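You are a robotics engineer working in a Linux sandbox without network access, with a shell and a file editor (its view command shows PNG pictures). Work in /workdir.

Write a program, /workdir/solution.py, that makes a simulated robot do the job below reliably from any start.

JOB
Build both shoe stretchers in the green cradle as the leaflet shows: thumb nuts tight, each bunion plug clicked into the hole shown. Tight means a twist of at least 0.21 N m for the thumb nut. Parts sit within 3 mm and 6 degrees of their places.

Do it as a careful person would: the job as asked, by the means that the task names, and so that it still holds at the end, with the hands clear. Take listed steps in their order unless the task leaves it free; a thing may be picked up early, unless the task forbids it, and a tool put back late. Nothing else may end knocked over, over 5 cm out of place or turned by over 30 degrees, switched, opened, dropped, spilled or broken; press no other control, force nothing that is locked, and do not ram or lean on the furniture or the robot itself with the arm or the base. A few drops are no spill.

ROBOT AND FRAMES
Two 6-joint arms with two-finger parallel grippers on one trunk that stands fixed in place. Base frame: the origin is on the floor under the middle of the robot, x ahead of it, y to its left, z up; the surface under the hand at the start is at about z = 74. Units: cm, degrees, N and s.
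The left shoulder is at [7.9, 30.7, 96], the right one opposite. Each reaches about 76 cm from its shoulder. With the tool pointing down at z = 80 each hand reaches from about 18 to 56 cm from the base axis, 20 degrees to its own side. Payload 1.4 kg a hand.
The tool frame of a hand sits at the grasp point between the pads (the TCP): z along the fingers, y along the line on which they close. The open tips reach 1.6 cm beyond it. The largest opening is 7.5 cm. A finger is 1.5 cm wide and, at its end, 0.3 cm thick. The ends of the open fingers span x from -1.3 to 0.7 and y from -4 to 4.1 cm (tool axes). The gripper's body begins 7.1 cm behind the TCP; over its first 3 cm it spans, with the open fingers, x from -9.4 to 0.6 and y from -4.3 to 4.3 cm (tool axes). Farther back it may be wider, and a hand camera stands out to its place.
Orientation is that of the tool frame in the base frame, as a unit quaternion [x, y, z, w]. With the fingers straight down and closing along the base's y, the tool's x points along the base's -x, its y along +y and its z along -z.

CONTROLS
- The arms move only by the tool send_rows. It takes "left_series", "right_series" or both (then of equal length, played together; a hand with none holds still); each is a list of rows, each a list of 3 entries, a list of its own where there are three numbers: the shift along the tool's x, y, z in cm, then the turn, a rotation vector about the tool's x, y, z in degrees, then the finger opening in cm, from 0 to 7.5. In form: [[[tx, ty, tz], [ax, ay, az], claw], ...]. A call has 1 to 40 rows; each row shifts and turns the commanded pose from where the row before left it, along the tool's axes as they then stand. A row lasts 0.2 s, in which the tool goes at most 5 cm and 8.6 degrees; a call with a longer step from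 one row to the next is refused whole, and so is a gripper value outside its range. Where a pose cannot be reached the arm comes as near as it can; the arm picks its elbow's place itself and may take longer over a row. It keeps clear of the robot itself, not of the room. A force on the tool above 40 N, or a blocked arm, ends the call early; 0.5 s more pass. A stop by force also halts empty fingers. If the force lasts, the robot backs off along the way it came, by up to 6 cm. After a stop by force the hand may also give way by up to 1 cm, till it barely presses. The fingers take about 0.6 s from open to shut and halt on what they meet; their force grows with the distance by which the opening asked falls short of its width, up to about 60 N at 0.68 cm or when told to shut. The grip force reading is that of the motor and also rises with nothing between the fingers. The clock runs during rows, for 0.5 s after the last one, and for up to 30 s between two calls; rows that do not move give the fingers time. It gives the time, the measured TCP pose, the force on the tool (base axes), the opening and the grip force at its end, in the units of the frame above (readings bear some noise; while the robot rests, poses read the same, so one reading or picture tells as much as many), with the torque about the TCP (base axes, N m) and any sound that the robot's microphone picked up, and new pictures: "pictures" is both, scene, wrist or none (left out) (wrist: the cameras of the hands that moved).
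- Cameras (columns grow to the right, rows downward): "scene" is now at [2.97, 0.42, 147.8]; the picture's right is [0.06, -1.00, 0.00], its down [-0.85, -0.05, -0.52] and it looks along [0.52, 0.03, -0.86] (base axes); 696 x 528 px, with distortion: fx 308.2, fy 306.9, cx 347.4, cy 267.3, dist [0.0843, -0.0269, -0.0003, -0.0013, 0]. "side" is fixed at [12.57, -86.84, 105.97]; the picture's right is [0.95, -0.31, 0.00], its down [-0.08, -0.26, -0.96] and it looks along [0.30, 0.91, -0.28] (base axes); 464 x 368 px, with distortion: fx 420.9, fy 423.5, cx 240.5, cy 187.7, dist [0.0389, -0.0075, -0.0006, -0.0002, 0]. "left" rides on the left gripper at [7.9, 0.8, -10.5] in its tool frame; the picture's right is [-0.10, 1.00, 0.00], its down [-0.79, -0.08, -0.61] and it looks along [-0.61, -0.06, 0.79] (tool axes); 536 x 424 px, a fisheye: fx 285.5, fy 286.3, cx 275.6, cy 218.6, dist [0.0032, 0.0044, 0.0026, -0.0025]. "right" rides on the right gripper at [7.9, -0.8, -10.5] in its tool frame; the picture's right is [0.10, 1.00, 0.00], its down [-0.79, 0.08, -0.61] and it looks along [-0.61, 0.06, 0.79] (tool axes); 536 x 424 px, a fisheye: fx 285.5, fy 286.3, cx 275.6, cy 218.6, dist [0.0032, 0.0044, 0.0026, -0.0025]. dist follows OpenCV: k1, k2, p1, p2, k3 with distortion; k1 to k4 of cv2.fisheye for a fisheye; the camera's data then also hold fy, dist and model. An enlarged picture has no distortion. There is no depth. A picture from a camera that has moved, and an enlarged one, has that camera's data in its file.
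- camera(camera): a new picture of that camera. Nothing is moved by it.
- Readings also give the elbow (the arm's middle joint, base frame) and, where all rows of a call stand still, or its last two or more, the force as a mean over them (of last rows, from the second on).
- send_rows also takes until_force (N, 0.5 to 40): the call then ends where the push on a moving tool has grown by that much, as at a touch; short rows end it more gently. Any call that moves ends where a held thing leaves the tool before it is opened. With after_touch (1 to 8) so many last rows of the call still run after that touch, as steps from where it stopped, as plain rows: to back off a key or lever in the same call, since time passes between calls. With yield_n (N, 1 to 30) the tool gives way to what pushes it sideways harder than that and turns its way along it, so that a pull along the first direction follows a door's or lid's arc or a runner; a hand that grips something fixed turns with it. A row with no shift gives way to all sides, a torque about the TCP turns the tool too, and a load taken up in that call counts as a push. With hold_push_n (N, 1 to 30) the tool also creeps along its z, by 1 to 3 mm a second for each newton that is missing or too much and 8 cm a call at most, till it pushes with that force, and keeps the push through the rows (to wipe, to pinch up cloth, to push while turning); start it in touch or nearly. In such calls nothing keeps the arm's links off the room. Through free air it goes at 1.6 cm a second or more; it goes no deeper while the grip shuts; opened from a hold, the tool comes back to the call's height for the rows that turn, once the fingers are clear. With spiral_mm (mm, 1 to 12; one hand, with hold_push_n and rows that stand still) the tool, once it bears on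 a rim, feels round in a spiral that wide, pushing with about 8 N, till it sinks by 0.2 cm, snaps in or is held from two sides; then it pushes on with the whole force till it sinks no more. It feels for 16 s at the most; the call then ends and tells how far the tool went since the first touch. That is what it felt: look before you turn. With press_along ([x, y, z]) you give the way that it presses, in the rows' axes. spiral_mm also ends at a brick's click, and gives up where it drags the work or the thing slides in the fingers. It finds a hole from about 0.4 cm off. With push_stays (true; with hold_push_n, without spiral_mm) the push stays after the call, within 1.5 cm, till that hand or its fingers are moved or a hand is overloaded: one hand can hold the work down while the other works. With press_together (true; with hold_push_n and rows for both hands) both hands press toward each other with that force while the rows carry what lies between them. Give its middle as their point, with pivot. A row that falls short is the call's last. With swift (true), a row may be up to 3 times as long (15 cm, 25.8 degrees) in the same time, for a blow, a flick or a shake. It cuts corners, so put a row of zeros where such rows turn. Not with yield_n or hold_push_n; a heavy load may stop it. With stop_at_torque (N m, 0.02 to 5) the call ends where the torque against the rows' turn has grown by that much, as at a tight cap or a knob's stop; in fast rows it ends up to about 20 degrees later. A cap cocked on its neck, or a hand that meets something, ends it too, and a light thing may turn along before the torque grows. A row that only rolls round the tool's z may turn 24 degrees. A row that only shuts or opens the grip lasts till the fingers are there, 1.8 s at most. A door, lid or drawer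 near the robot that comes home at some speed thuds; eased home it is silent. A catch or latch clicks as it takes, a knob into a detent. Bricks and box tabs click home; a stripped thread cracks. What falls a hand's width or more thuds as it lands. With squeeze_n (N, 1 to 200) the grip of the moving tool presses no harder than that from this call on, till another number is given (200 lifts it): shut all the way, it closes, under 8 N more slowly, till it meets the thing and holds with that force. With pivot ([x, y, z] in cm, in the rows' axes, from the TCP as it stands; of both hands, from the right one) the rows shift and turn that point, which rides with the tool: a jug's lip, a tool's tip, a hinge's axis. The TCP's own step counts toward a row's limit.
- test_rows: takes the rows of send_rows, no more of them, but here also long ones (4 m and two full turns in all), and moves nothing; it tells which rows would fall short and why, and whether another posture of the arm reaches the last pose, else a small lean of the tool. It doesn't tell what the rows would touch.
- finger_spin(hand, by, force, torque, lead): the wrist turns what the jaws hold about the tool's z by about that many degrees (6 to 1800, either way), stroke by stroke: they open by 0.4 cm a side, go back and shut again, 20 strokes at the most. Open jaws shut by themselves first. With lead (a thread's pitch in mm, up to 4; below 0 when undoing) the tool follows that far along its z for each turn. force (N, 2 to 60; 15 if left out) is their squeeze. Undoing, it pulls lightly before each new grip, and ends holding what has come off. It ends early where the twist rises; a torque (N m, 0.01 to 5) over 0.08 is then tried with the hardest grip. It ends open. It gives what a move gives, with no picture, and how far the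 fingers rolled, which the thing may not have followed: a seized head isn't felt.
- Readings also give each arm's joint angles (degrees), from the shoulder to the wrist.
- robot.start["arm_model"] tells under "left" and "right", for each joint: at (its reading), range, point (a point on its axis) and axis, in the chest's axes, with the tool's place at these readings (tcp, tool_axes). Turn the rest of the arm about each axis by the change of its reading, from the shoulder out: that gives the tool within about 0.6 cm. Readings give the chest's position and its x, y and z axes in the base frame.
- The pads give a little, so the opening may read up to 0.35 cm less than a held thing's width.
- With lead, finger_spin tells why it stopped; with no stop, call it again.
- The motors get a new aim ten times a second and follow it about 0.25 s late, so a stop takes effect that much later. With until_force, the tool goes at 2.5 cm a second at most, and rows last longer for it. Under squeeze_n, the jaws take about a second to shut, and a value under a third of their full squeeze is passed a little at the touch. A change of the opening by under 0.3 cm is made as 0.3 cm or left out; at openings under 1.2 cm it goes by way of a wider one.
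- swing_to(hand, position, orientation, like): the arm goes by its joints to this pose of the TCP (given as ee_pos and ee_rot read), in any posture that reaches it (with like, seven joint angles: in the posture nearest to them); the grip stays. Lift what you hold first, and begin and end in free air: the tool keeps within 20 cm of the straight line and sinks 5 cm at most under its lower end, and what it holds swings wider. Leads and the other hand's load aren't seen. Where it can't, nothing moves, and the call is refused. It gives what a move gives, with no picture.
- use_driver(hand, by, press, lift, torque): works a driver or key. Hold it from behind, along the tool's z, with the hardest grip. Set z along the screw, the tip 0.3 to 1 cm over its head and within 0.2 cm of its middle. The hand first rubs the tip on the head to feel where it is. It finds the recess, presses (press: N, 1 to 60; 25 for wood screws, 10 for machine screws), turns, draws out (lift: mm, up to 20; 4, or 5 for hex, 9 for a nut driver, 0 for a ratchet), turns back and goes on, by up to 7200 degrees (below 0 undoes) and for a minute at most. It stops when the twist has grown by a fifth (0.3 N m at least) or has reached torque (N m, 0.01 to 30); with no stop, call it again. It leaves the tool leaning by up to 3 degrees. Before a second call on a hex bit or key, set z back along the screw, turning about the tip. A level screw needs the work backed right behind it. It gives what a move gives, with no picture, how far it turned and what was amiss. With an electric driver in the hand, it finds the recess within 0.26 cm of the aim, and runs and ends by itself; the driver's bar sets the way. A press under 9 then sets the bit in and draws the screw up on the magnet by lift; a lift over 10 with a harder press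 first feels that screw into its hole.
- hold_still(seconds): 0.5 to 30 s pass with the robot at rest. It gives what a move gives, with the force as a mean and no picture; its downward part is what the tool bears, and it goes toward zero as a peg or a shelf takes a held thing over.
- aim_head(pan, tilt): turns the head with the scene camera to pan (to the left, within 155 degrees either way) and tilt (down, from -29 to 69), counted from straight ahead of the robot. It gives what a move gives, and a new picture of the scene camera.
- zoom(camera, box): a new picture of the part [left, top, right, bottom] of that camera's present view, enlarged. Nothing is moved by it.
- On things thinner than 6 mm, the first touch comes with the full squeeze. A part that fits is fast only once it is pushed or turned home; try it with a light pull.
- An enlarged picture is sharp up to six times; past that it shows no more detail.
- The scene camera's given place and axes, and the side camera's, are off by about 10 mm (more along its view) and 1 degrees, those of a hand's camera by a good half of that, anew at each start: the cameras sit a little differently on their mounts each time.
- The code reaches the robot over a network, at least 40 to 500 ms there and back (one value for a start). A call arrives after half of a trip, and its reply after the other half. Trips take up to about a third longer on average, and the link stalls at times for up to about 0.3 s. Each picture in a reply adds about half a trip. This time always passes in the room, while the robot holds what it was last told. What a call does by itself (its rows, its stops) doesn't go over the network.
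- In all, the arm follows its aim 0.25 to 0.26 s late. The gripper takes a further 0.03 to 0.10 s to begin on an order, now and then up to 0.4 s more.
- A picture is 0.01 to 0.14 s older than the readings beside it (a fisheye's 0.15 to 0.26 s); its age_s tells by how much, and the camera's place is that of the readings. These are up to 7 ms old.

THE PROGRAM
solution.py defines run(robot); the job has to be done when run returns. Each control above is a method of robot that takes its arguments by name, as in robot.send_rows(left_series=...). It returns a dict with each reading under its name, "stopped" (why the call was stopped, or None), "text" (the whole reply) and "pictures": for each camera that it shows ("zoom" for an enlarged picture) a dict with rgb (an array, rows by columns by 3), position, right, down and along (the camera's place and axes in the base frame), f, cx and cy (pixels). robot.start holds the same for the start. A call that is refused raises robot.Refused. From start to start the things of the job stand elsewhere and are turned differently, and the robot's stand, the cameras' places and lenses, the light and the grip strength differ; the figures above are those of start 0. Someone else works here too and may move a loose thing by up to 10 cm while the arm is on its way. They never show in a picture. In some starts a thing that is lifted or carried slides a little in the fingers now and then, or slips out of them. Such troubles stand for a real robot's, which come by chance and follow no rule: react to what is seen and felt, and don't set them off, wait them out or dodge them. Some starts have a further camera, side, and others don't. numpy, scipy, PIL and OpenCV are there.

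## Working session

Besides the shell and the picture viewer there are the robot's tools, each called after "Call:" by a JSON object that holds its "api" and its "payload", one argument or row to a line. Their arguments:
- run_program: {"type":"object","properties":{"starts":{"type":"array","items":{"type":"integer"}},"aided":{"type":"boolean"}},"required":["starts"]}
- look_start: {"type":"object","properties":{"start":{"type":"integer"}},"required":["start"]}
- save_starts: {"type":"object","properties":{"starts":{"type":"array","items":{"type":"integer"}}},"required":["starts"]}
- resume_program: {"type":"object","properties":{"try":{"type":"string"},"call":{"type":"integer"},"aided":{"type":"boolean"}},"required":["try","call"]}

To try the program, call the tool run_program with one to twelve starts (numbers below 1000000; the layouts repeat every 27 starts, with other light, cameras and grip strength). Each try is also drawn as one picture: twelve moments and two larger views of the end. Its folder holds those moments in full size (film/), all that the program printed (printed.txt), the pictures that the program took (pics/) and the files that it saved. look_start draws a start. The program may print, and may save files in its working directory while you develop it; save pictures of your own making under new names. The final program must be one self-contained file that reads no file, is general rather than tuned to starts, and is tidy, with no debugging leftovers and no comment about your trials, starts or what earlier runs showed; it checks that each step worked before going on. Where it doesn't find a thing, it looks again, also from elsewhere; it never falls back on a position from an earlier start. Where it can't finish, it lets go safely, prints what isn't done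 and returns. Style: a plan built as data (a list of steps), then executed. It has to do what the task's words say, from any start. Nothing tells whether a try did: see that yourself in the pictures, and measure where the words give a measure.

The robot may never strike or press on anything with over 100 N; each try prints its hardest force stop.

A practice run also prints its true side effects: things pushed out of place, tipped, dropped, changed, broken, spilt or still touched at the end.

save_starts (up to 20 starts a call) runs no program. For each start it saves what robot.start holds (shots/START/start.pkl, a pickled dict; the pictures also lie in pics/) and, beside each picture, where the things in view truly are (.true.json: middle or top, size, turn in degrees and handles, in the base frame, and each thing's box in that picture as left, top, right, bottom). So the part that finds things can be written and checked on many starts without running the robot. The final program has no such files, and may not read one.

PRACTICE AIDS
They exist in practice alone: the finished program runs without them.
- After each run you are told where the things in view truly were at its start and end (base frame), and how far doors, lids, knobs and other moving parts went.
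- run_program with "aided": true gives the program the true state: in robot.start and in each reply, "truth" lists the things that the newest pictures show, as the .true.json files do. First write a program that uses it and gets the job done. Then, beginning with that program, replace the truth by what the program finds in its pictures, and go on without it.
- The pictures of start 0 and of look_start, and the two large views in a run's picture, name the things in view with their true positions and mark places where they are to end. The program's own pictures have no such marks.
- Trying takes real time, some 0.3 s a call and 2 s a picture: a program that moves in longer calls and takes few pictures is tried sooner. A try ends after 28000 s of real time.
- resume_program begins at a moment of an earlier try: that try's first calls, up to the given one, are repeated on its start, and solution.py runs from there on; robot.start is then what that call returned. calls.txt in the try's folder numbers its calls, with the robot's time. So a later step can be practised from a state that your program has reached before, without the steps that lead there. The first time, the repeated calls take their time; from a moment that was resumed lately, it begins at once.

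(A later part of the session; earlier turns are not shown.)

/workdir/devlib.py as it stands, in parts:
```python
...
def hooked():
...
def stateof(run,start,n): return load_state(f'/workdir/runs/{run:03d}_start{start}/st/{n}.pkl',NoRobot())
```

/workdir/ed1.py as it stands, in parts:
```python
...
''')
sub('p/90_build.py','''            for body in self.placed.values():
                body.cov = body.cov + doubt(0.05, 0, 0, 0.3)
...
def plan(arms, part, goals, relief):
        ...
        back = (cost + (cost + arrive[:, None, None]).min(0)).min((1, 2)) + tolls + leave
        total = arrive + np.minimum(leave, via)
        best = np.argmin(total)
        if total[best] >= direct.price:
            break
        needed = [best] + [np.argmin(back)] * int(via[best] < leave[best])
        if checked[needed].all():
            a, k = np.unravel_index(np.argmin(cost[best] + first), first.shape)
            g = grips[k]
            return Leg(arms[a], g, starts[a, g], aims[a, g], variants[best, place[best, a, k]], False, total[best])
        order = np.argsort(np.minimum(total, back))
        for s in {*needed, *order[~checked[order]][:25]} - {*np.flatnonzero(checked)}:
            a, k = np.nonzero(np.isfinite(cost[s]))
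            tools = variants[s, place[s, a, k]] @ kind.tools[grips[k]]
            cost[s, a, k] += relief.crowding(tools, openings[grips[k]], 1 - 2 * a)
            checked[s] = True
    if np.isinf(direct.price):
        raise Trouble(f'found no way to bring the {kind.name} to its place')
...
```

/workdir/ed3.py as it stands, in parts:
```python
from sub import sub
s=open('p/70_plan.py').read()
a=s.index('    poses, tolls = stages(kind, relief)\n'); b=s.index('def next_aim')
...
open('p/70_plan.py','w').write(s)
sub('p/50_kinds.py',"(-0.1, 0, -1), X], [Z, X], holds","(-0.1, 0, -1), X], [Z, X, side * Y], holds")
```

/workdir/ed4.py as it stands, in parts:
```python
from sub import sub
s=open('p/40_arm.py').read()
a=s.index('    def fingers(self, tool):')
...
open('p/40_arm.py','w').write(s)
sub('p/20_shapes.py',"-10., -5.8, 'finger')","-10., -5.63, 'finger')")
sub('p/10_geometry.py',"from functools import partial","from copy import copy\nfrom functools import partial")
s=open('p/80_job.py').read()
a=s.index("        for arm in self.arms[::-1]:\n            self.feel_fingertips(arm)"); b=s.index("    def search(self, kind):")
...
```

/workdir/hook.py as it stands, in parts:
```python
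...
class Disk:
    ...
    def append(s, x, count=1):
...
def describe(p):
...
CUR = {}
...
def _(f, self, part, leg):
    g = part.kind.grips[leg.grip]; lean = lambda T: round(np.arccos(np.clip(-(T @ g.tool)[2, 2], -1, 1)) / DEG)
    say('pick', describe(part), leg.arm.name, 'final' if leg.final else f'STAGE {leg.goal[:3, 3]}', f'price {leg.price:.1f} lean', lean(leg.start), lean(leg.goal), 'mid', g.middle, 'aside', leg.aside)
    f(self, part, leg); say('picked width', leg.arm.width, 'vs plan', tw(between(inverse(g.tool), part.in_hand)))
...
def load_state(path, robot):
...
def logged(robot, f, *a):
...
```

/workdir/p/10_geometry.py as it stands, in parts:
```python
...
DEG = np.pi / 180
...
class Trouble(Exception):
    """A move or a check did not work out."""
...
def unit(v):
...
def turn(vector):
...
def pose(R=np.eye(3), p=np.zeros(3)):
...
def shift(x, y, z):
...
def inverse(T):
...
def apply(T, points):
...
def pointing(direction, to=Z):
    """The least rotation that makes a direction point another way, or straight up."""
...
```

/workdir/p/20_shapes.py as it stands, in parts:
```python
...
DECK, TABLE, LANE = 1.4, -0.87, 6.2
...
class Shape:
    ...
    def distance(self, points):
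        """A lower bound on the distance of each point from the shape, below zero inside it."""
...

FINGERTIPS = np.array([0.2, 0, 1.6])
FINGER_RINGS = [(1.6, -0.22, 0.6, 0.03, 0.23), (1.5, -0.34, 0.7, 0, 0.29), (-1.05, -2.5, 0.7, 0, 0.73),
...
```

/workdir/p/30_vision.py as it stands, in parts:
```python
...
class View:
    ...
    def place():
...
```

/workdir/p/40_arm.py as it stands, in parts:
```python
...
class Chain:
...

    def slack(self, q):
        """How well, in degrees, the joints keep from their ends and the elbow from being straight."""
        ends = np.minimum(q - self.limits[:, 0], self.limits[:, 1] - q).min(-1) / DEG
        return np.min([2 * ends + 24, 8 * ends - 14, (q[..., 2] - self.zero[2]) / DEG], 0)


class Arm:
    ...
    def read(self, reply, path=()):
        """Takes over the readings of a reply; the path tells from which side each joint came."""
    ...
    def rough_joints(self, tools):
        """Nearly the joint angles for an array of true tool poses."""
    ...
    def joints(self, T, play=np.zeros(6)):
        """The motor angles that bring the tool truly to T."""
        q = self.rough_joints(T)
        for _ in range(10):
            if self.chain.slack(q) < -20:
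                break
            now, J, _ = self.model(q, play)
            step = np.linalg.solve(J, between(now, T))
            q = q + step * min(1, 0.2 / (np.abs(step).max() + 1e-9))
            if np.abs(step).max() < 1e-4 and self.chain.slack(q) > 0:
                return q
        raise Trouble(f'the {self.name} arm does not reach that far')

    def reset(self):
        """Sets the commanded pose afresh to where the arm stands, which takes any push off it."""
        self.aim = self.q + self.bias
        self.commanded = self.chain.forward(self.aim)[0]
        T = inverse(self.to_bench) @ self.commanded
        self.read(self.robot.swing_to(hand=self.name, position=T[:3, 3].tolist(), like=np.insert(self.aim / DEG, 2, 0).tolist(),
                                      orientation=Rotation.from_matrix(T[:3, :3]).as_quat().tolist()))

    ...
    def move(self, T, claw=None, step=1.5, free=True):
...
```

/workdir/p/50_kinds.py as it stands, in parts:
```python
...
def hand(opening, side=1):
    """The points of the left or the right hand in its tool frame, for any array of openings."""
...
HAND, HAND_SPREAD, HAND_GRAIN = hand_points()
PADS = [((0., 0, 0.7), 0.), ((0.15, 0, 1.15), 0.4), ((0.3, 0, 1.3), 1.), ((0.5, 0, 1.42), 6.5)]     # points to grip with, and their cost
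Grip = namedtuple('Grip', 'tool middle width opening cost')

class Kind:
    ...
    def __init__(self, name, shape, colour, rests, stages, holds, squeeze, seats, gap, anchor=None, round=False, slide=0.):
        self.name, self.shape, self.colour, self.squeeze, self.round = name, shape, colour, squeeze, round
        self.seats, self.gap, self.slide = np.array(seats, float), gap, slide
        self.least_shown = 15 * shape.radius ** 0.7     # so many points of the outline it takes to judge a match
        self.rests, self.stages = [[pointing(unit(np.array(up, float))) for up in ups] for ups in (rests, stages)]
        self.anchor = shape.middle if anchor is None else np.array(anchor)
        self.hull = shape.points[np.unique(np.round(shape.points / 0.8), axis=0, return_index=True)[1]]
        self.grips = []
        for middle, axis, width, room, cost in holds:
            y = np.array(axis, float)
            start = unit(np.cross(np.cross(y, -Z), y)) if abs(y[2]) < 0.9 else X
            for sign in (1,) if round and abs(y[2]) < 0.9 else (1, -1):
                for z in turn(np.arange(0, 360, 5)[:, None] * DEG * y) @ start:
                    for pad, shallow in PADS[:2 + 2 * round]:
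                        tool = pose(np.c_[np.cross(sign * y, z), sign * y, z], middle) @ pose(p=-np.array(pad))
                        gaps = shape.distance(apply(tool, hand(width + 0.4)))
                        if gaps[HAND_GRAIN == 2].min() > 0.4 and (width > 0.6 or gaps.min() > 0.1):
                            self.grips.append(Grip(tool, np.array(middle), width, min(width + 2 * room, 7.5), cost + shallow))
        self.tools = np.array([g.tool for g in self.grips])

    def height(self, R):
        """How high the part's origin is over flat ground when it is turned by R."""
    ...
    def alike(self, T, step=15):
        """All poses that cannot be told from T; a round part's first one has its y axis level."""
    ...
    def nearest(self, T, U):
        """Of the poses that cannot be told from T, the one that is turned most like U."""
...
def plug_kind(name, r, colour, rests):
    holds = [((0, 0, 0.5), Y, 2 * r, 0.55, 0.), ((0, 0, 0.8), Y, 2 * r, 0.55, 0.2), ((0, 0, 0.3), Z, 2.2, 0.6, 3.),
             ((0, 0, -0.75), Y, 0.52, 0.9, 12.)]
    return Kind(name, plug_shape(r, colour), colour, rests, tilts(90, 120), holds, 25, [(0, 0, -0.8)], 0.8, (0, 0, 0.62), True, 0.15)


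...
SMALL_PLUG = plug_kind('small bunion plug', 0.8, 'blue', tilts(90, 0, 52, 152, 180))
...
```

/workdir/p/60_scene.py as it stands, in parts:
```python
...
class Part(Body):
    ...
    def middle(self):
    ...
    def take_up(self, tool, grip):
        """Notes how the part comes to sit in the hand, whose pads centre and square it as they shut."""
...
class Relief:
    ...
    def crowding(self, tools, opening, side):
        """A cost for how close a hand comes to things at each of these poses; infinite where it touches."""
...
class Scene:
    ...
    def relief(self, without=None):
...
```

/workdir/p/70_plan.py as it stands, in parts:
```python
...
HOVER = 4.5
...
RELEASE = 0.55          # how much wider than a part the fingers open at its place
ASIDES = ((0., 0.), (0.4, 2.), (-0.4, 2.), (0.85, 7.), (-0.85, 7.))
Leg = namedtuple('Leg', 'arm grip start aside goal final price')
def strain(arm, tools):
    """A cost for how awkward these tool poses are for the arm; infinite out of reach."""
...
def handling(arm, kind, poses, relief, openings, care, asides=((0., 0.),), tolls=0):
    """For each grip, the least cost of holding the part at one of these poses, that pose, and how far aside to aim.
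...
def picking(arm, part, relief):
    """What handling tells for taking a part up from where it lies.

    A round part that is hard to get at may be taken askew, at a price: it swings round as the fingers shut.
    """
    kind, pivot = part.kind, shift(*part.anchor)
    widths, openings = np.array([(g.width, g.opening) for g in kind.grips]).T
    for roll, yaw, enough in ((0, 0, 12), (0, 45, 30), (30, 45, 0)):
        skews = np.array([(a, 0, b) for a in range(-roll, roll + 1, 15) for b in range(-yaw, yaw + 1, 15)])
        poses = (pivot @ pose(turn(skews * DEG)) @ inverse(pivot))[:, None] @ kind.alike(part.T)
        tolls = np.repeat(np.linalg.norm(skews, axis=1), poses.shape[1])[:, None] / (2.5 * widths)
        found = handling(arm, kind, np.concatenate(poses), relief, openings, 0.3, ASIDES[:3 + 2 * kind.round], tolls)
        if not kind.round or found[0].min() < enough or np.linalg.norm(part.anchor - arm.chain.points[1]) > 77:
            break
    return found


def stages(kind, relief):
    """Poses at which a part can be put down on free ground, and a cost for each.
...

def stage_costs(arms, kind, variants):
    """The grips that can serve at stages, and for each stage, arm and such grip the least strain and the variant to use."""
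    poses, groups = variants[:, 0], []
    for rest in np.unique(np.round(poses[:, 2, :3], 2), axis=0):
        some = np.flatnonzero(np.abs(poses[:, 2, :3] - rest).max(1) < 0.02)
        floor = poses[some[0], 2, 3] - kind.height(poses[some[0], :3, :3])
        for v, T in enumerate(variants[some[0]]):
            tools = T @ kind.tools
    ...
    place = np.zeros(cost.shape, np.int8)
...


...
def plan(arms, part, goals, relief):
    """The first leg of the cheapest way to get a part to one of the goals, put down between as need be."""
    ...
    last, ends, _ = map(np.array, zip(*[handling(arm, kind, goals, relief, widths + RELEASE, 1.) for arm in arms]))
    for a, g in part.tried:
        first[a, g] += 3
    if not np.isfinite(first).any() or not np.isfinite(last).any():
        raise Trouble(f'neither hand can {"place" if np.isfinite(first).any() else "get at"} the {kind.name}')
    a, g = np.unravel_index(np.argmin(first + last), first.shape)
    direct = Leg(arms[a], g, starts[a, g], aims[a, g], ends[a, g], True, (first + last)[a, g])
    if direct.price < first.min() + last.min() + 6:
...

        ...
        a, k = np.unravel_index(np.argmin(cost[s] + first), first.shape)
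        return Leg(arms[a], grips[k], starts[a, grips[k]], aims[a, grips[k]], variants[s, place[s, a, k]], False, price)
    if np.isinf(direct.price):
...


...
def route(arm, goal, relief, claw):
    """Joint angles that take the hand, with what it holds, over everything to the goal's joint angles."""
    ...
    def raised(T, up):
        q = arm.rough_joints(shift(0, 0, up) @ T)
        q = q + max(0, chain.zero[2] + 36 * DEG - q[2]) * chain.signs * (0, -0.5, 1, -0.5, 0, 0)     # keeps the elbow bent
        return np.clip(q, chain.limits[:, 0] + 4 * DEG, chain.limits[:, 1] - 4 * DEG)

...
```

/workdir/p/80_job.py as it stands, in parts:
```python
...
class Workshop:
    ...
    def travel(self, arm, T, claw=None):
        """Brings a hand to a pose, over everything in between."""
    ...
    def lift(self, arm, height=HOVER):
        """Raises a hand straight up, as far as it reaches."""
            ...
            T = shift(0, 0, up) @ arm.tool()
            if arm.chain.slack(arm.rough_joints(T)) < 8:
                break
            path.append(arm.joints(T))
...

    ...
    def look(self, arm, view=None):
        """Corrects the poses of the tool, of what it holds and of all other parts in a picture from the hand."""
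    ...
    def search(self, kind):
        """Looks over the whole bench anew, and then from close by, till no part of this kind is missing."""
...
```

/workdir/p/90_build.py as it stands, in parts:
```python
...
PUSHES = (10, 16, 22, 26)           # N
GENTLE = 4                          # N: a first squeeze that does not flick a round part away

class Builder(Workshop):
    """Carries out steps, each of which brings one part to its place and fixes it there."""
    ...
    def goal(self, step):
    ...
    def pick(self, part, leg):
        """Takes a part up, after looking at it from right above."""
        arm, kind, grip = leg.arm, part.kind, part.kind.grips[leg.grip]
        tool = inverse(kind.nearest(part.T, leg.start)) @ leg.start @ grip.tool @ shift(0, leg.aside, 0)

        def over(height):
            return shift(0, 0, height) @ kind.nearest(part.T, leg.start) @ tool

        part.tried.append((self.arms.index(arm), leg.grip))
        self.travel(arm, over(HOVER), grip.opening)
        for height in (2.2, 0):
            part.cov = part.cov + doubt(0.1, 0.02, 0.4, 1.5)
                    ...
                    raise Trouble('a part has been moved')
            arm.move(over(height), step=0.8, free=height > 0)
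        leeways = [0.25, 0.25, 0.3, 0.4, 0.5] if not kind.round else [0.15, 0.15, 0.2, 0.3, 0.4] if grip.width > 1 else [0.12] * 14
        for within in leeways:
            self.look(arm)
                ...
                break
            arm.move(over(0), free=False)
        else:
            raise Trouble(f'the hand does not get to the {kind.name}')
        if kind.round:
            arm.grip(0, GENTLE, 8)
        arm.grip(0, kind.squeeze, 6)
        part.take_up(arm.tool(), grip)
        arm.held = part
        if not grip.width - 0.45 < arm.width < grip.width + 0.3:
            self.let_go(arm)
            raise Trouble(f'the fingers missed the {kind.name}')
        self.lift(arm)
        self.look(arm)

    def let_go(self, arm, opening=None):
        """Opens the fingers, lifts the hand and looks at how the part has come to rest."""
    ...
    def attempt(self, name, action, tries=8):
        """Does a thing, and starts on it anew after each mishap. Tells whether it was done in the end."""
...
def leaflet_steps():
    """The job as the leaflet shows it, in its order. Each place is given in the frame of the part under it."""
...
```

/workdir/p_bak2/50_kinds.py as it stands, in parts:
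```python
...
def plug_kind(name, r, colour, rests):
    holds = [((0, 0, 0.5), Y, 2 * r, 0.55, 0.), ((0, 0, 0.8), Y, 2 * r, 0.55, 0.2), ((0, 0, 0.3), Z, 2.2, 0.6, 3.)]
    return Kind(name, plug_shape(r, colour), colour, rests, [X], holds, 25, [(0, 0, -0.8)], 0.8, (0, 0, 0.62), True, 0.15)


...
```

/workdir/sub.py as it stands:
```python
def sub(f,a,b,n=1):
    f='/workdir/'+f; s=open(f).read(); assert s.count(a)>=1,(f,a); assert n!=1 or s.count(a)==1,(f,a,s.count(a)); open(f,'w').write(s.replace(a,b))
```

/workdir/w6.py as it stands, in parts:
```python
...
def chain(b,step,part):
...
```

```bash
cd /workdir && cat > ed.py <<'EOF'
from sub import sub
A='p/40_arm.py'
sub(A,'''    def slack(self, q):''','''    def bent(self, q, degrees):
        """These joint angles with the hand drawn in, if need be, till the elbow is bent by so much."""
        return q + max(0, self.zero[2] + degrees * DEG - q[2]) * self.signs * (0, -0.5, 1, -0.5, 0, 0)

    def slack(self, q):''')
sub(A,'''        q = self.rough_joints(T)
        for _ in range(10):''','''        q = self.chain.bent(self.rough_joints(T), 15)
        for _ in range(10):''')
sub(A,'''    def reset(self):''','''    def reaches(self, T):
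        try:
            return self.chain.slack(self.joints(T)) > 4
        except Trouble:
            return False

    def towards(self, T):
        """The pose T, drawn in a little if it lies just out of reach."""
        inward = unit((self.chain.points[0] - T[:3, 3]) * (1, 1, 0))
        return next(filter(self.reaches, pose(p=np.arange(0, 1.5, 0.08)[:, None] * inward) @ T), T)

    def reset(self):''')
K='p/50_kinds.py'
sub(K,"Grip = namedtuple('Grip', 'tool middle width opening cost')","Grip = namedtuple('Grip', 'tool middle width opening cost nip', defaults=[False])")
sub(K,'''                        gaps = shape.distance(apply(tool, hand(width + 0.4)))
                        if gaps[HAND_GRAIN == 2].min() > 0.4 and (width > 0.6 or gaps.min() > 0.1):
''','''                        if shape.distance(apply(tool, HAND[HAND_GRAIN == 2])).min() > 0.4:
''')
sub(K,''', ((0, 0, 0.3), Z, 2.2, 0.6, 3.),
             ((0, 0, -0.75), Y, 0.52, 0.9, 12.)]''',''', ((0, 0, 0.3), Z, 2.2, 0.6, 3.)]''')
P='p/70_plan.py'
sub(P,'''        q = arm.rough_joints(shift(0, 0, up) @ T)
        q = q + max(0, chain.zero[2] + 36 * DEG - q[2]) * chain.signs * (0, -0.5, 1, -0.5, 0, 0)     # keeps the elbow bent
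''','''        q = chain.bent(arm.rough_joints(shift(0, 0, up) @ T), 36)
''')
sub(P,'''    for roll, yaw, enough in ((0, 0, 12), (0, 45, 30), (30, 45, 0)):
        skews = np.array([(a, 0, b) for a in range(-roll, roll + 1, 15) for b in range(-yaw, yaw + 1, 15)])
        poses = (pivot @ pose(turn(skews * DEG)) @ inverse(pivot))[:, None] @ kind.alike(part.T)
        tolls = np.repeat(np.linalg.norm(skews, axis=1), poses.shape[1])[:, None] / (2.5 * widths)
        found = handling(arm, kind, np.concatenate(poses), relief, openings, 0.3, ASIDES[:3 + 2 * kind.round], tolls)
        if not kind.round or found[0].min() < enough or''','''    for skews in (np.zeros(1), np.arange(-45, 46, 15)):
        poses = (pivot @ pose(turn(skews[:, None] * DEG * Z)) @ inverse(pivot))[:, None] @ kind.alike(part.T)
        tolls = np.repeat(np.abs(skews), poses.shape[1])[:, None] / (2.5 * widths)
        found = handling(arm, kind, np.concatenate(poses), relief, openings, 0.3, ASIDES[:3 + 2 * kind.round], tolls)
        if not kind.round or found[0].min() < 12 or''')
sub(P,'''def stage_costs(''','''def nipping(arm, part, relief):
    """A leg for a round part at the limit of reach: the fingertips nip it however it lies and set it down nearer."""
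    kind, away = part.kind, (part.anchor - arm.chain.points[0]) * (1, 1, 0)
    angles = np.mgrid[-24:25:3, 120:140, -48:49:6].reshape(3, -1).T * DEG + np.arctan2(away[1], away[0]) * X
    R = Rotation.from_euler('ZYZ', angles).as_matrix()
    spans = (apply(part.T, kind.shape.corners) - part.anchor) @ R[:, :, 1].T
    widths, centres = np.ptp(spans, axis=0), R[:, :, 1] * (spans.max(0) + spans.min(0))[:, None] / 2
    skews = np.arcsin(np.abs(R[:, :, 1] @ part.T[:3, 2]).clip(0, 1)) / DEG
    price, best, tool = np.inf, 0, part.T
    for up in np.arange(-0.35, 1, 0.15):
        if kind.shape.distance(apply(inverse(part.T), part.anchor + (up + 0.4) * Z)) < -0.1:
            tools = pose(R, part.anchor + centres + 0.3 * unit(R[:, :, 2] * (1, 1, 0)) + up * Z - R @ FINGER_CORNER)
            cost = strain(arm, tools) + (skews / 25) ** 2 + 10 * (up + 0.35)
            some = cost < price
            cost[some] += relief.crowding(tools[some], widths[some] + 0.7, arm.side)
            if cost.min() < price:
                price, best, tool = cost.min(), cost.argmin(), tools[cost.argmin()]
    grip = Grip(inverse(part.T) @ tool, kind.anchor, widths[best], widths[best] + 0.7, 0., True)
    spots, tolls = (column[::7] for column in stages(kind, relief))
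    goals = pose(part.T[:3, :3], spots[:, :3, 3] * (1, 1, 0) + (kind.height(part.T[:3, :3]) + 0.3) * Z)
    cost = strain(arm, goals @ grip.tool) + tolls + relief.crowding(goals @ grip.tool, grip.opening, arm.side)
    return Leg(arm, grip, part.T, 0., goals[cost.argmin()], False, price if np.isfinite(cost.min()) else np.inf)


def stage_costs(''')
sub(P,'''    for a, g in part.tried:
        first[a, g] += 3
''','''    first += [[3 * sum(a is arm and g is grip for a, g in part.tried) for grip in kind.grips] for arm in arms]
    if kind.round and first.min() > HARD_PICK:
        nip = min((nipping(arm, part, relief) for arm in arms), key=lambda leg: leg.price)
        if nip.price < first.min():
            return nip
''')
sub(P,"direct = Leg(arms[a], g, starts","direct = Leg(arms[a], kind.grips[g], starts")
sub(P,'''        return Leg(arms[a], grips[k], starts[a, grips[k]], aims[a, grips[k]], variants[s, place[s, a, k]], False, price)''',
'''        g = grips[k]
        return Leg(arms[a], kind.grips[g], starts[a, g], aims[a, g], variants[s, place[s, a, k]], False, price)''')
sub(P,"ASIDES = (","HARD_PICK = 24          # the cost from which a proper grip is no longer trusted\nASIDES = (")
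sub('p/20_shapes.py',"FINGERTIPS = np.array([0.2, 0, 1.6])","FINGERTIPS, FINGER_CORNER = np.array([0.2, 0, 1.6]), np.array([0.6, 0, 1.6])")
J='p/80_job.py'
sub(J,'''            if arm.chain.slack(arm.rough_joints(T)) < 8:
''','''            if not arm.reaches(T):
''')
B='p/90_build.py'
sub(B,'''        arm, kind, grip = leg.arm, part.kind, part.kind.grips[leg.grip]
        tool = inverse(kind.nearest(part.T, leg.start)) @ leg.start @ grip.tool @ shift(0, leg.aside, 0)

        def over(height):
            return shift(0, 0, height) @ kind.nearest(part.T, leg.start) @ tool

        part.tried.append((self.arms.index(arm), leg.grip))
        self.travel(arm, over(HOVER), grip.opening)
''','''        arm, kind, grip, anchor = leg.arm, part.kind, leg.grip, part.anchor

        def over(height):
            start = shift(*part.anchor - anchor) @ leg.start if kind.round else part.T
            return shift(0, 0, height) @ start @ grip.tool @ shift(0, leg.aside, 0)

        part.tried.append((arm, grip))
        self.travel(arm, arm.towards(over(HOVER)), grip.opening)
''')
sub(B,"            arm.move(over(height), step=0.8, free=height > 0)\n        leeways = [0.25, 0.25, 0.3, 0.4, 0.5] if not kind.round else [0.15, 0.15, 0.2, 0.3, 0.4] if grip.width > 1 else [0.12] * 14\n        for within in leeways:",
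"            arm.move(arm.towards(over(height)), step=0.8, free=height > 0)\n        for within in (0.15, 0.15, 0.2, 0.3, 0.4, 0.4) if kind.round else (0.25, 0.25, 0.3, 0.4, 0.5):")
sub(B,"            arm.move(over(0), free=False)","            arm.move(arm.towards(over(0)), free=False)")
sub(B,'''        if kind.round:
            arm.grip(0, GENTLE, 8)
        arm.grip(0, kind.squeeze, 6)
        part.take_up(arm.tool(), grip)
        arm.held = part
        if not grip.width - 0.45 < arm.width < grip.width + 0.3:
            self.let_go(arm)
            raise Trouble(f'the fingers missed the {kind.name}')
        self.lift(arm)
        self.look(arm)
''','''        self.shut(arm, part, grip)
        self.lift(arm)
        self.look(arm)

    def shut(self, arm, part, grip):
        """Shuts the fingers on a part, and checks by their opening that they have it."""
        if grip.nip:
            for claw in np.linspace(grip.opening, NIPPED, 7)[1:]:
                arm.grip(claw, GENTLE, 3)
            grip = grip._replace(width=min(arm.width, grip.width))
        else:
            if part.kind.round:
                arm.grip(0, GENTLE, 8)
            arm.grip(0, part.kind.squeeze, 6)
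        part.take_up(arm.tool(), grip)
        arm.held = part
        if not max(grip.width - 0.45, NIPPED + 0.1) < arm.width < grip.width + 0.3:
            self.let_go(arm)
            raise Trouble(f'the fingers missed the {part.kind.name}')
''')
sub(B,"GENTLE = 4 ","NIPPED = 0.2                        # the opening that a nip shuts to, less than a plug's stem is thick\nGENTLE = 4 ")
sub('hook.py',"g = part.kind.grips[leg.grip];","g = leg.grip;")
sub('hook.py',"'aside', leg.aside)","'aside', leg.aside, 'NIP' if g.nip else '')")
EOF
PYTHONPATH=. python3 ed.py && ./mk e30.py && cat > g6.py <<'EOF'
exec(open('devlib.py').read()); hooked()
def test(b,part):
    print(describe(part)); t=time.time()
    rel=b.scene.relief(part); step=leaflet_steps()[13]
    print('normal',[picking(a,part,rel)[0].min() for a in b.arms])
    leg=plan(b.arms,part,part.kind.alike(shift(0,0,.15)@b.goal(step)),rel)
    T=leg.start@leg.grip.tool; arm=leg.arm
    print(round(time.time()-t),'s',arm.name,leg.grip.nip,'price',leg.price,'w',leg.grip.width,'corner',apply(T,FINGER_CORNER)-part.anchor,'lean',np.arccos(-T[2,2])/DEG,'askew',np.arcsin(T[2,1])/DEG,'yaw',np.arctan2(T[1,2],T[0,2])/DEG,'crowd',rel.crowding(T[None],leg.grip.opening,arm.side),'goal',leg.goal[:3,3])
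    for h in (4.5,2.2,0):
        U=arm.towards(shift(0,0,h)@T); print('  ',h,U[:3,3]-T[:3,3],arm.chain.slack(arm.joints(U)))
    print('  route',len(route(arm,arm.joints(arm.towards(shift(0,0,HOVER)@T)),b.scene.relief(),leg.grip.opening)))
for n in (238,292):
  b=stateof(46,20,n); test(b,max((p for p in b.scene.parts if p.kind is SMALL_PLUG),key=lambda p:p.middle[0]))
b=stateof(46,16,208); part=max((p for p in b.scene.parts if p.kind is SMALL_PLUG),key=lambda p:p.middle[0]); part.T=pose(pointing(-Z),(18.76,-30.42,TABLE+1.4)); test(b,part)
b=stateof(46,16,278); part=max((p for p in b.scene.parts if p.kind is SMALL_PLUG),key=lambda p:p.middle[0]);  test(b,part)
EOF
python3 g6.py
```

```text
small bunion p [ 16.19 -15.53   0.77] tilt  90.1 yaw  -40.5 m 0.58 n 67
normal [np.float64(inf), np.float64(inf)]
2 s left True price 30.117024119498748 w 2.0389525454211843 corner [0.27 0.14 0.05] lean 54.99999999999999 askew -19.46185113760282 yaw -1.9881350902754877 crowd [3.2] goal [ -7.21 -19.42   1.1 ]
   4.5 [0.  0.  4.5] 15.866661434840896
   2.2 [0.  0.  2.2] 17.229311676933644
   0 [0. 0. 0.] 17.061900706817486
  route 25
small bunion p [ 15.84 -15.34   0.79] tilt  90.4 yaw  -25.3 m 0.68 n 85
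normal [np.float64(42.26504785616554), np.float64(inf)]
2 s left True price 26.060344497289055 w 1.8628286862837817 corner [ 0.28  0.08 -0.08] lean 54.999999999999986 askew -19.46185113760282 yaw 1.1083024385836135 crowd [3.2] goal [ -7.21 -19.42   1.11]
   4.5 [0.  0.  4.5] 17.551343403545243
   2.2 [0.  0.  2.2] 18.771044176330953
   0 [0. 0. 0.] 18.583778676792907
  route 24
small bunion p [ 18.76 -30.42   0.23] tilt 180.0 yaw  -90.0 m 0.61 n 10
normal [np.float64(inf), np.float64(inf)]
1 s right True price 31.897105355281358 w 1.8119745215878633 corner [0.33 0.09 0.75] lean 56.00000000000002 askew 29.163013763764695 yaw 2.740832365047304 crowd [3.2] goal [ -7.2 -16.5   1.7]
   4.5 [0.  0.  4.5] 23.82139341260296
   2.2 [0.  0.  2.2] 24.123993276850836
   0 [0. 0. 0.] 23.370926266060568
  route 20
small bunion p [ 19.13 -34.98  -0.1 ] tilt  90.1 yaw   92.1 m 0.47 n 22
normal [np.float64(inf), np.float64(54.11064034761174)]
1 s right True price 34.032695753247516 w 2.060137307856393 corner [ 0.37 -0.01  0.31] lean 54.99999999999994 askew -19.461851137602842 yaw 23.280536396473483 crowd [9.] goal [ -7.2 -19.5   1.1]
   4.5 [0.  0.  4.5] 21.222011623415515
   2.2 [0.  0.  2.2] 21.811565049341105
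   0 [0. 0. 0.] 21.228865497001483
  route 19
```

```bash
cd /workdir && cat > ed.py <<'EOF'
from sub import sub
sub('p/70_plan.py',"(skews / 25) ** 2 + 10 * (up + 0.35)","(skews * (1 + 4 * max(up, 0)) / 25) ** 2 + 10 * (up + 0.35)")
EOF
PYTHONPATH=. python3 ed.py && python3 g6.py | grep -E "True|False"; grep -n "=====" runs/046_start20/dev.txt runs/046_start16/dev.txt | head -20; sed -n '204,210p' runs/046_start20/calls.txt | cut -c1-150
```

```text
2 s left True price 33.747274372270915 w 2.0389525454211843 corner [0.27 0.14 0.05] lean 54.99999999999999 askew -19.46185113760282 yaw -1.9881350902754877 crowd [3.2] goal [ -7.21 -19.42   1.1 ]
2 s left True price 26.060344497289055 w 1.8628286862837817 corner [ 0.28  0.08 -0.08] lean 54.999999999999986 askew -19.46185113760282 yaw 1.1083024385836135 crowd [3.2] goal [ -7.21 -19.42   1.11]
1 s right True price 41.68846243113396 w 1.808271954094725 corner [0.31 0.1  0.43] lean 54.99999999999999 askew 24.178203959791162 yaw 5.7408323650473 crowd [9.] goal [ -7.2 -16.5   1.7]
1 s right True price 44.322484824646935 w 1.9843492656720738 corner [0.35 0.06 0.29] lean 54.99999999999996 askew -19.461851137602846 yaw 29.280536396473487 crowd [9.] goal [ -7.2 -19.5   1.1]
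runs/046_start20/dev.txt:31:[27] ===== cedar spindle clock 43.5
runs/046_start20/dev.txt:48:[57] ===== left cedar toe half clock 120.7
runs/046_start20/dev.txt:67:[100] ===== left cedar toe half clock 186.9
runs/046_start20/dev.txt:85:[137] ===== right cedar toe half clock 239.5
runs/046_start20/dev.txt:119:[206] ===== small bunion plug in the right cedar toe half clock 338.7
runs/046_start20/dev.txt:131:[238] ===== small bunion plug in the right cedar toe half clock 395.1
runs/046_start20/dev.txt:144:[272] ===== small bunion plug in the right cedar toe half clock 455.1
runs/046_start20/dev.txt:150:[292] ===== small bunion plug in the right cedar toe half clock 495.7
runs/046_start20/dev.txt:156:[307] ===== END
runs/046_start20/dev.txt:157:[307] ===== peak MB ['916800'] cpu 95
runs/046_start16/dev.txt:31:[27] ===== cedar spindle clock 44.8
runs/046_start16/dev.txt:64:[93] ===== left cedar toe half clock 193.8
runs/046_start16/dev.txt:91:[151] ===== right cedar toe half clock 299.0
runs/046_start16/dev.txt:116:[208] ===== small bunion plug in the right cedar toe half clock 404.8
runs/046_start16/dev.txt:132:[245] ===== small bunion plug in the right cedar toe half clock 411.6
runs/046_start16/dev.txt:147:[278] ===== small bunion plug in the right cedar toe half clock 411.6
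runs/046_start16/dev.txt:160:[309] ===== small bunion plug in the right cedar toe half clock 411.6
runs/046_start16/dev.txt:166:[320] ===== END
runs/046_start16/dev.txt:167:[320] ===== peak MB ['916116'] cpu 85
204 336.7 s send_rows
205 338.7 s send_rows
206 338.8 s camera
207 340.0 s swing_to
208 341.3 s send_rows
209 341.4 s camera
210 341.7 s zoom
```

```bash
cd /workdir && cat > ed.py <<'EOF'
from sub import sub
sub('p/70_plan.py','''            tools = pose(R, part.anchor + centres + 0.3 * unit(R[:, :, 2] * (1, 1, 0)) + up * Z - R @ FINGER_CORNER)
            cost = strain(arm, tools) + (skews * (1 + 4 * max(up, 0)) / 25) ** 2 + 10 * (up + 0.35)
''','''            beyond = 0.25 * (1 - max(up, 0)) * unit(R[:, :, 2] * (1, 1, 0))
            tools = pose(R, part.anchor + centres + beyond + up * Z - R @ FINGER_CORNER)
            cost = strain(arm, tools) + (skews / 25) ** 2 + (20 * max(up, 0) * R[:, 2, 1]) ** 2 + 10 * (up + 0.35)
''')
EOF
PYTHONPATH=. python3 ed.py && python3 g6.py | grep -E -A3 "True|False"; cat > e31.py <<'EOF'
def farrun(robot, path):
    b = load_state(path, robot)
    steps = b.steps = leaflet_steps()
    near = [p for p in b.scene.parts if p.kind is SMALL_PLUG and not p.seated and p.middle[0] < 13]
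    def choose(self, step):
        if sum(p.kind is step.kind for p in self.scene.parts) < self.wanted[step.kind]: self.search(step.kind)
        c = [p for p in self.scene.parts if p.kind is step.kind and not p.seated and p not in near]
        if not c: raise Trouble('none')
        if c[0].middle[0] < 8 and CUR.get('seen'): raise SystemError('fetched')
        CUR['seen'] = True
        return c[0]
    Builder.choose = choose
    b.attempt(steps[13].name, partial(b.do, steps[13]), 3)
def run(robot): logged(robot, farrun, '/workdir/runs/046_start20/st/206.pkl' if abs(robot.start['clock'] - 338.7) < 20 else '/workdir/runs/046_start16/st/208.pkl')
EOF
./mk e31.py; sed -n '205,210p' runs/046_start16/calls.txt
```

```text
2 s left True price 29.849871769347253 w 2.0389525454211843 corner [0.19 0.14 0.05] lean 54.99999999999999 askew -19.46185113760282 yaw -1.9881350902754877 crowd [3.2] goal [ -7.21 -19.42   1.1 ]
   4.5 [0.  0.  4.5] 16.925239835103945
   2.2 [0.  0.  2.2] 18.212853500632157
   0 [0. 0. 0.] 18.054359341582856
--
2 s left True price 25.65419858969057 w 1.8628286862837817 corner [ 0.23  0.08 -0.08] lean 54.999999999999986 askew -19.46185113760282 yaw 1.1083024385836135 crowd [3.2] goal [ -7.21 -19.42   1.11]
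   4.5 [0.  0.  4.5] 18.18400610989659
   2.2 [0.  0.  2.2] 19.365943437222853
   0 [0. 0. 0.] 19.184427877800232
--
1 s right True price 36.6387906979469 w 1.6041787517044008 corner [0.04 0.01 0.85] lean 56.00000000000002 askew -7.951386703658792e-16 yaw 14.740832365047302 crowd [9.] goal [ -7.2 -16.5   1.7]
   4.5 [0.  0.  4.5] 15.94544877901877
   2.2 [0.  0.  2.2] 16.986965816378415
   0 [0. 0. 0.] 16.519153896310396
--
1 s right True price 36.11145927582262 w 2.060137307856393 corner [ 0.27 -0.05  0.31] lean 54.99999999999994 askew -19.461851137602842 yaw 23.280536396473483 crowd [9.] goal [ -7.2 -19.5   1.1]
   4.5 [0.  0.  4.5] 22.492780075234705
   2.2 [0.  0.  2.2] 23.052164666925172
   0 [0. 0. 0.] 22.499624037603954
205 400.8 s send_rows
206 402.4 s send_rows
207 404.8 s send_rows
208 405.2 s camera
209 406.8 s swing_to
210 411.6 s send_rows
```

Call:
{"api": "resume_program", "payload": {
  "try": "046_start20",
  "call": 206
}}

```text
start 20: the program ran to its end; ended at 408 s after 45 calls; force stops 0; side effects: none; picture: runs/047_start20/film.png
truly, at the start (base frame, cm): stretcher spindle middle [55.0, 38.0, 78.1], turned 0.0 degrees; left beech toe half middle [63.1, 53.9, 76.7], turned 0.0 degrees; right beech toe half middle [63.1, 46.2, 76.7], turned 0.0 degrees; beech heel block middle [41.2, 51.4, 76.3], turned -92.0 degrees; stretcher spindle middle [55.0, 1.0, 78.1], turned 0.0 degrees; left cedar toe half middle [63.1, -7.1, 76.7], turned 0.0 degrees; right cedar toe half middle [63.1, -14.8, 76.7], turned 0.0 degrees; cedar heel block middle [47.2, -7.5, 76.3], turned -12.0 degrees; thumb nut middle [39.0, 57.6, 75.8], turned 168.0 degrees; thumb nut middle [39.7, -18.6, 75.8], turned 4.0 degrees; small bunion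 plug middle [54.1, 45.0, 75.7], turned -118.0 degrees; small bunion plug middle [41.9, 63.4, 75.7], turned -5.0 degrees; small bunion plug middle [38.9, -2.4, 75.7], turned -4.0 degrees; small bunion plug middle [71.5, 4.2, 75.7], turned -42.0 degrees; large bunion plug middle [70.0, 58.5, 76.0], turned 36.0 degrees; large bunion plug middle [36.4, 4.6, 75.1], turned -80.0 degrees
truly, at the end (base frame, cm): stretcher spindle middle [55.0, 38.0, 78.1], turned 0.0 degrees; left beech toe half middle [63.1, 53.9, 76.7], turned 0.0 degrees; right beech toe half middle [63.1, 46.2, 76.7], turned 0.0 degrees; beech heel block middle [41.2, 51.4, 76.3], turned -92.0 degrees; stretcher spindle middle [53.9, 13.3, 79.5], turned 0.0 degrees; left cedar toe half middle [64.0, 16.0, 78.7], turned -1.0 degrees; right cedar toe half middle [64.1, 10.8, 78.7], turned 0.0 degrees; cedar heel block middle [47.2, -7.5, 76.3], turned -12.0 degrees; thumb nut middle [39.0, 57.6, 75.8], turned 168.0 degrees; thumb nut middle [39.7, -18.6, 75.8], turned 4.0 degrees; small bunion plug middle [54.0, 45.1, 75.7], turned 153.0 degrees; small bunion plug middle [41.9, 63.3, 75.7], turned -95.0 degrees; small bunion plug middle [38.9, -2.5, 75.7], turned -94.0 degrees; small bunion plug middle [48.7, -0.6, 75.9], turned -40.0 degrees; large bunion plug middle [70.0, 58.5, 76.0], turned 36.0 degrees; large bunion plug middle [36.4, 4.6, 75.1], turned -80.0 degrees
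small bunion plug in the right cedar toe half: the small bunion plug is not where it was
~~~~~~^^^^^^
  File "solution.py", line 1869, in bring
    part = self.choose(step)
  File "solution.py", line 2307, in choose
    if c[0].middle[0] < 8 and CUR.get('seen'): raise SystemError('fetched')
                                               ^^^^^^^^^^^^^^^^^^^^^^^^^^^^
SystemError: fetched
```

Call:
{"api": "resume_program", "payload": {
  "try": "046_start16",
  "call": 208
}}

```text
start 16: the program ran to its end; ended at 474 s after 42 calls; force stops 0; side effects: none; picture: runs/048_start16/film.png
truly, at the start (base frame, cm): stretcher spindle middle [55.0, 38.0, 78.1], turned 0.0 degrees; left beech toe half middle [63.1, 53.9, 76.7], turned 0.0 degrees; right beech toe half middle [63.1, 46.2, 76.7], turned 0.0 degrees; beech heel block middle [38.7, 61.6, 76.3], turned -81.0 degrees; stretcher spindle middle [55.0, 1.0, 78.1], turned 0.0 degrees; left cedar toe half middle [63.1, -7.1, 76.7], turned 0.0 degrees; right cedar toe half middle [63.1, -14.8, 76.7], turned 0.0 degrees; cedar heel block middle [50.3, -8.3, 76.3], turned 173.0 degrees; thumb nut middle [38.6, 45.8, 75.8], turned 143.0 degrees; thumb nut middle [36.3, -17.3, 75.4], turned -90.0 degrees; small bunion plug middle [53.1, 47.8, 75.7], turned -2.0 degrees; small bunion plug middle [45.8, 55.6, 75.7], turned -38.0 degrees; small bunion plug middle [74.3, -10.9, 75.1], turned 152.0 degrees; small bunion plug middle [43.0, -18.0, 75.7], turned -117.0 degrees; large bunion plug middle [49.9, 44.2, 76.0], turned -114.0 degrees; large bunion plug middle [51.4, -16.5, 76.0], turned 2.0 degrees
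truly, at the end (base frame, cm): stretcher spindle middle [55.0, 38.0, 78.1], turned 0.0 degrees; left beech toe half middle [63.1, 53.9, 76.7], turned 0.0 degrees; right beech toe half middle [63.1, 46.2, 76.7], turned 0.0 degrees; beech heel block middle [38.7, 61.6, 76.3], turned -81.0 degrees; stretcher spindle middle [54.0, 13.3, 79.5], turned 0.0 degrees; left cedar toe half middle [64.1, 15.8, 78.7], turned -1.0 degrees; right cedar toe half middle [64.1, 10.7, 78.7], turned 1.0 degrees; cedar heel block middle [50.3, -8.3, 76.3], turned 173.0 degrees; thumb nut middle [38.6, 45.8, 75.8], turned 143.0 degrees; thumb nut middle [36.3, -17.3, 75.4], turned -90.0 degrees; small bunion plug middle [53.1, 48.0, 75.7], turned 87.0 degrees; small bunion plug middle [45.7, 55.5, 75.7], turned -124.0 degrees; small bunion plug middle [48.6, 0.0, 76.0], turned 151.0 degrees; small bunion plug middle [42.9, -17.9, 75.7], turned 160.0 degrees; large bunion plug middle [49.9, 44.2, 76.0], turned -114.0 degrees; large bunion plug middle [51.4, -16.5, 76.0], turned 2.0 degrees
~~~~~~^^^^^^
  File "solution.py", line 1869, in bring
    part = self.choose(step)
  File "solution.py", line 2307, in choose
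    if c[0].middle[0] < 8 and CUR.get('seen'): raise SystemError('fetched')
                                               ^^^^^^^^^^^^^^^^^^^^^^^^^^^^
SystemError: fetched
```

```bash
cd /workdir; for d in $(ls -d runs/04[7-9]_*); do echo == $d; cut -c1-200 $d/dev.txt | head -70; done
```

```text
== runs/047_start20
[206] ===== small bunion plug in the right cedar toe half clock 338.7
[209]   look l corr [-0.02 -0.03 -0.03  0.02 -0.01 -0.01] b 0.76/335 
[215]   look r corr [ 0.03 -0.04  0.04 -0.11  0.06 -0.08] b 0.71/388 
[216] examined small bunion p [ 16.15 -15.4    0.8 ] tilt  90.1 yaw  -41.4 m 0.68 n 83
[216] pick small bunion p [ 16.15 -15.4    0.8 ] tilt  90.1 yaw  -41.4 m 0.68 n 83 left STAGE [ -7.21 -19.42   1.1 ] price 30.1 lean 55 55 mid [0.   0.   0.62] aside 0.0 NIP
[221]   look l corr [-0.03 -0.13  0.08  0.08 -0.19 -0.02] b 0.72/224 
[223]   look l corr [-0.07 -0.12  0.02 -0.07  0.   -0.05] b 0.70/258 
[225]   look l corr [-0.03 -0.12  0.05 -0.05  0.   -0.05] b 0.58/333 
[227]   look l corr [ 0.01  0.06  0.01 -0.06  0.05  0.09] b 0.57/334 
[229]   look l corr [-0.01 -0.01  0.02 -0.01  0.02  0.  ] b 0.58/333 
[237]   look l corr [ 0.04  0.14  0.02  0.09 -0.06  0.16] b 0.73/250 held m 0.57/60 vs grasp [-0.   -0.05  0.01 -0.08 -0.02 -0.04]
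[237] picked width 1.64 vs plan [-0.04  0.05  0.03 -0.08 -0.16 -0.04]
[240]   look l corr [0.14 0.09 0.02 0.02 0.03 0.12] b 0.63/433 held m 0.57/61 vs grasp [-0.   -0.02  0.01  0.31  0.07  0.15]
[244]   look l corr [-0.03 -0.15  0.1  -0.06  0.06 -0.22] b 0.70/486 
[244] let go small bunion p [ -6.83 -20.11   0.87] tilt  88.4 yaw  -41.4 m 0.32 n 67 [15.82 -3.95]
[244] NOTE TROUBLE Trouble the small bunion plug is not where it was | confirm < put_down < bring < do < attempt
[251] ===== small bunion plug in the right cedar toe half clock 407.2
[251] Traceback (most recent call last):
  File "solution.py", line 2293, in logged
    try: f(robot, *a)
         ~^^^^^^^^^^^
  File "solution.py", line 2311, in farrun
    b.attempt(steps[13].name, partial(b.do, steps[13]), 3)
    ~~~~~~~~~^^^^^^^^^^^^^^^^^^^^^^^^^^^^^^^^^^^^^^^^^^^^^
  File "solution.py", line 2054, in attempt
    action()
    ~~~~~~^^
  File "solution.py", line 2170, in <lambda>
    f = getattr(cls, name); setattr(cls, name, lambda self, *a, **k: g(f, self, *a, **k))
                                                                     ~^^^^^^^^^^^^^^^^^^
  File "solution.py", line 2261, in _
    CUR['step'] = step; CUR['b'] = self; say('=====', step.name, 'clock', self.arms[0].reply['clock']); save_state(self); return f(self, step)
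                                                                                                                                 ~^^^^^^^^^^^^
  File "solution.py", line 2066, in do
    self.bring(step)
    ~~~~~~~~~~^^^^^^
  File "solution.py", line 1869, in bring
    part = self.choose(step)
  File "solution.py", line 2307, in choose
    if c[0].middle[0] < 8 and CUR.get('seen'): raise SystemError('fetched')
                                               ^^^^^^^^^^^^^^^^^^^^^^^^^^^^
SystemError: fetched

[251] ===== END
[251] ===== peak MB ['317332'] cpu 9
== runs/048_start16
[208] ===== small bunion plug in the right cedar toe half clock 404.8
[213]   look r corr [ 0.06  0.08 -0.01  0.09 -0.18 -0.1 ] b 0.69/392 
[217]   look r corr [-0.05 -0.01  0.01 -0.07 -0.02 -0.09] b 0.76/414 
[221]   look r corr [ 0.13  0.11 -0.07  0.07 -0.02  0.13] b 0.74/831 
[222] examined small bunion p [ 18.74 -30.43   0.18] tilt 179.6 yaw -152.1 m 0.72 n 59
[222] pick small bunion p [ 18.74 -30.43   0.18] tilt 179.6 yaw -152.1 m 0.72 n 59 right STAGE [ -7.2 -19.5   1.7] price 36.3 lean 56 56 mid [0.   0.   0.62] aside 0.0 NIP
[225]   look r corr [ 0.    0.07  0.1   0.01 -0.07  0.05] b 0.83/187 
[227]   look r corr [ 0.03 -0.09  0.01 -0.07 -0.02 -0.08] b 0.82/202 
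[229]   look r corr [ 0.06 -0.14  0.06  0.03 -0.19 -0.11] b 0.75/226 
[231]   look r corr [-0.01  0.07 -0.02 -0.04 -0.02  0.05] b 0.76/212 
[233]   look r corr [ 0.    0.01  0.02 -0.07 -0.04  0.02] b 0.76/212 
[235]   look r corr [ 0.01  0.02  0.01 -0.02 -0.03  0.02] b 0.79/211 
[243]   look r corr [ 0.02 -0.05  0.    0.03 -0.01 -0.09] b 0.82/197 held m 0.55/51 vs grasp [-0.17  0.02 -0.08  0.07  0.52 -0.1 ]
[243] picked width 1.54 vs plan [-0.32  0.02 -0.16  0.07  0.89 -0.1 ]
[246]   look r corr [ 0.01 -0.12  0.03 -0.1  -0.02 -0.06] b 0.64/439 held m 0.47/52 vs grasp [ 0.  0.  0.  0. -0. -0.]
[250]   look r corr [ 0.13 -0.16  0.03  0.   -0.07 -0.2 ] b 0.67/535 
[250] let go small bunion p [ -6.99 -19.57   1.05] tilt 179.6 yaw   -2.7 m 0.76 n 57 [15.34 -2.65]
[250] Traceback (most recent call last):
  File "solution.py", line 2293, in logged
    try: f(robot, *a)
         ~^^^^^^^^^^^
  File "solution.py", line 2311, in farrun
    b.attempt(steps[13].name, partial(b.do, steps[13]), 3)
    ~~~~~~~~~^^^^^^^^^^^^^^^^^^^^^^^^^^^^^^^^^^^^^^^^^^^^^
  File "solution.py", line 2054, in attempt
    action()
    ~~~~~~^^
  File "solution.py", line 2170, in <lambda>
    f = getattr(cls, name); setattr(cls, name, lambda self, *a, **k: g(f, self, *a, **k))
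                                                                     ~^^^^^^^^^^^^^^^^^^
  File "solution.py", line 2261, in _
    CUR['step'] = step; CUR['b'] = self; say('=====', step.name, 'clock', self.arms[0].reply['clock']); save_state(self); return f(self, step)
                                                                                                                                 ~^^^^^^^^^^^^
  File "solution.py", line 2066, in do
    self.bring(step)
    ~~~~~~~~~~^^^^^^
  File "solution.py", line 1869, in bring
    part = self.choose(step)
  File "solution.py", line 2307, in choose
    if c[0].middle[0] < 8 and CUR.get('seen'): raise SystemError('fetched')
                                               ^^^^^^^^^^^^^^^^^^^^^^^^^^^^
SystemError: fetched

[250] ===== END
[250] ===== peak MB ['320448'] cpu 8
```

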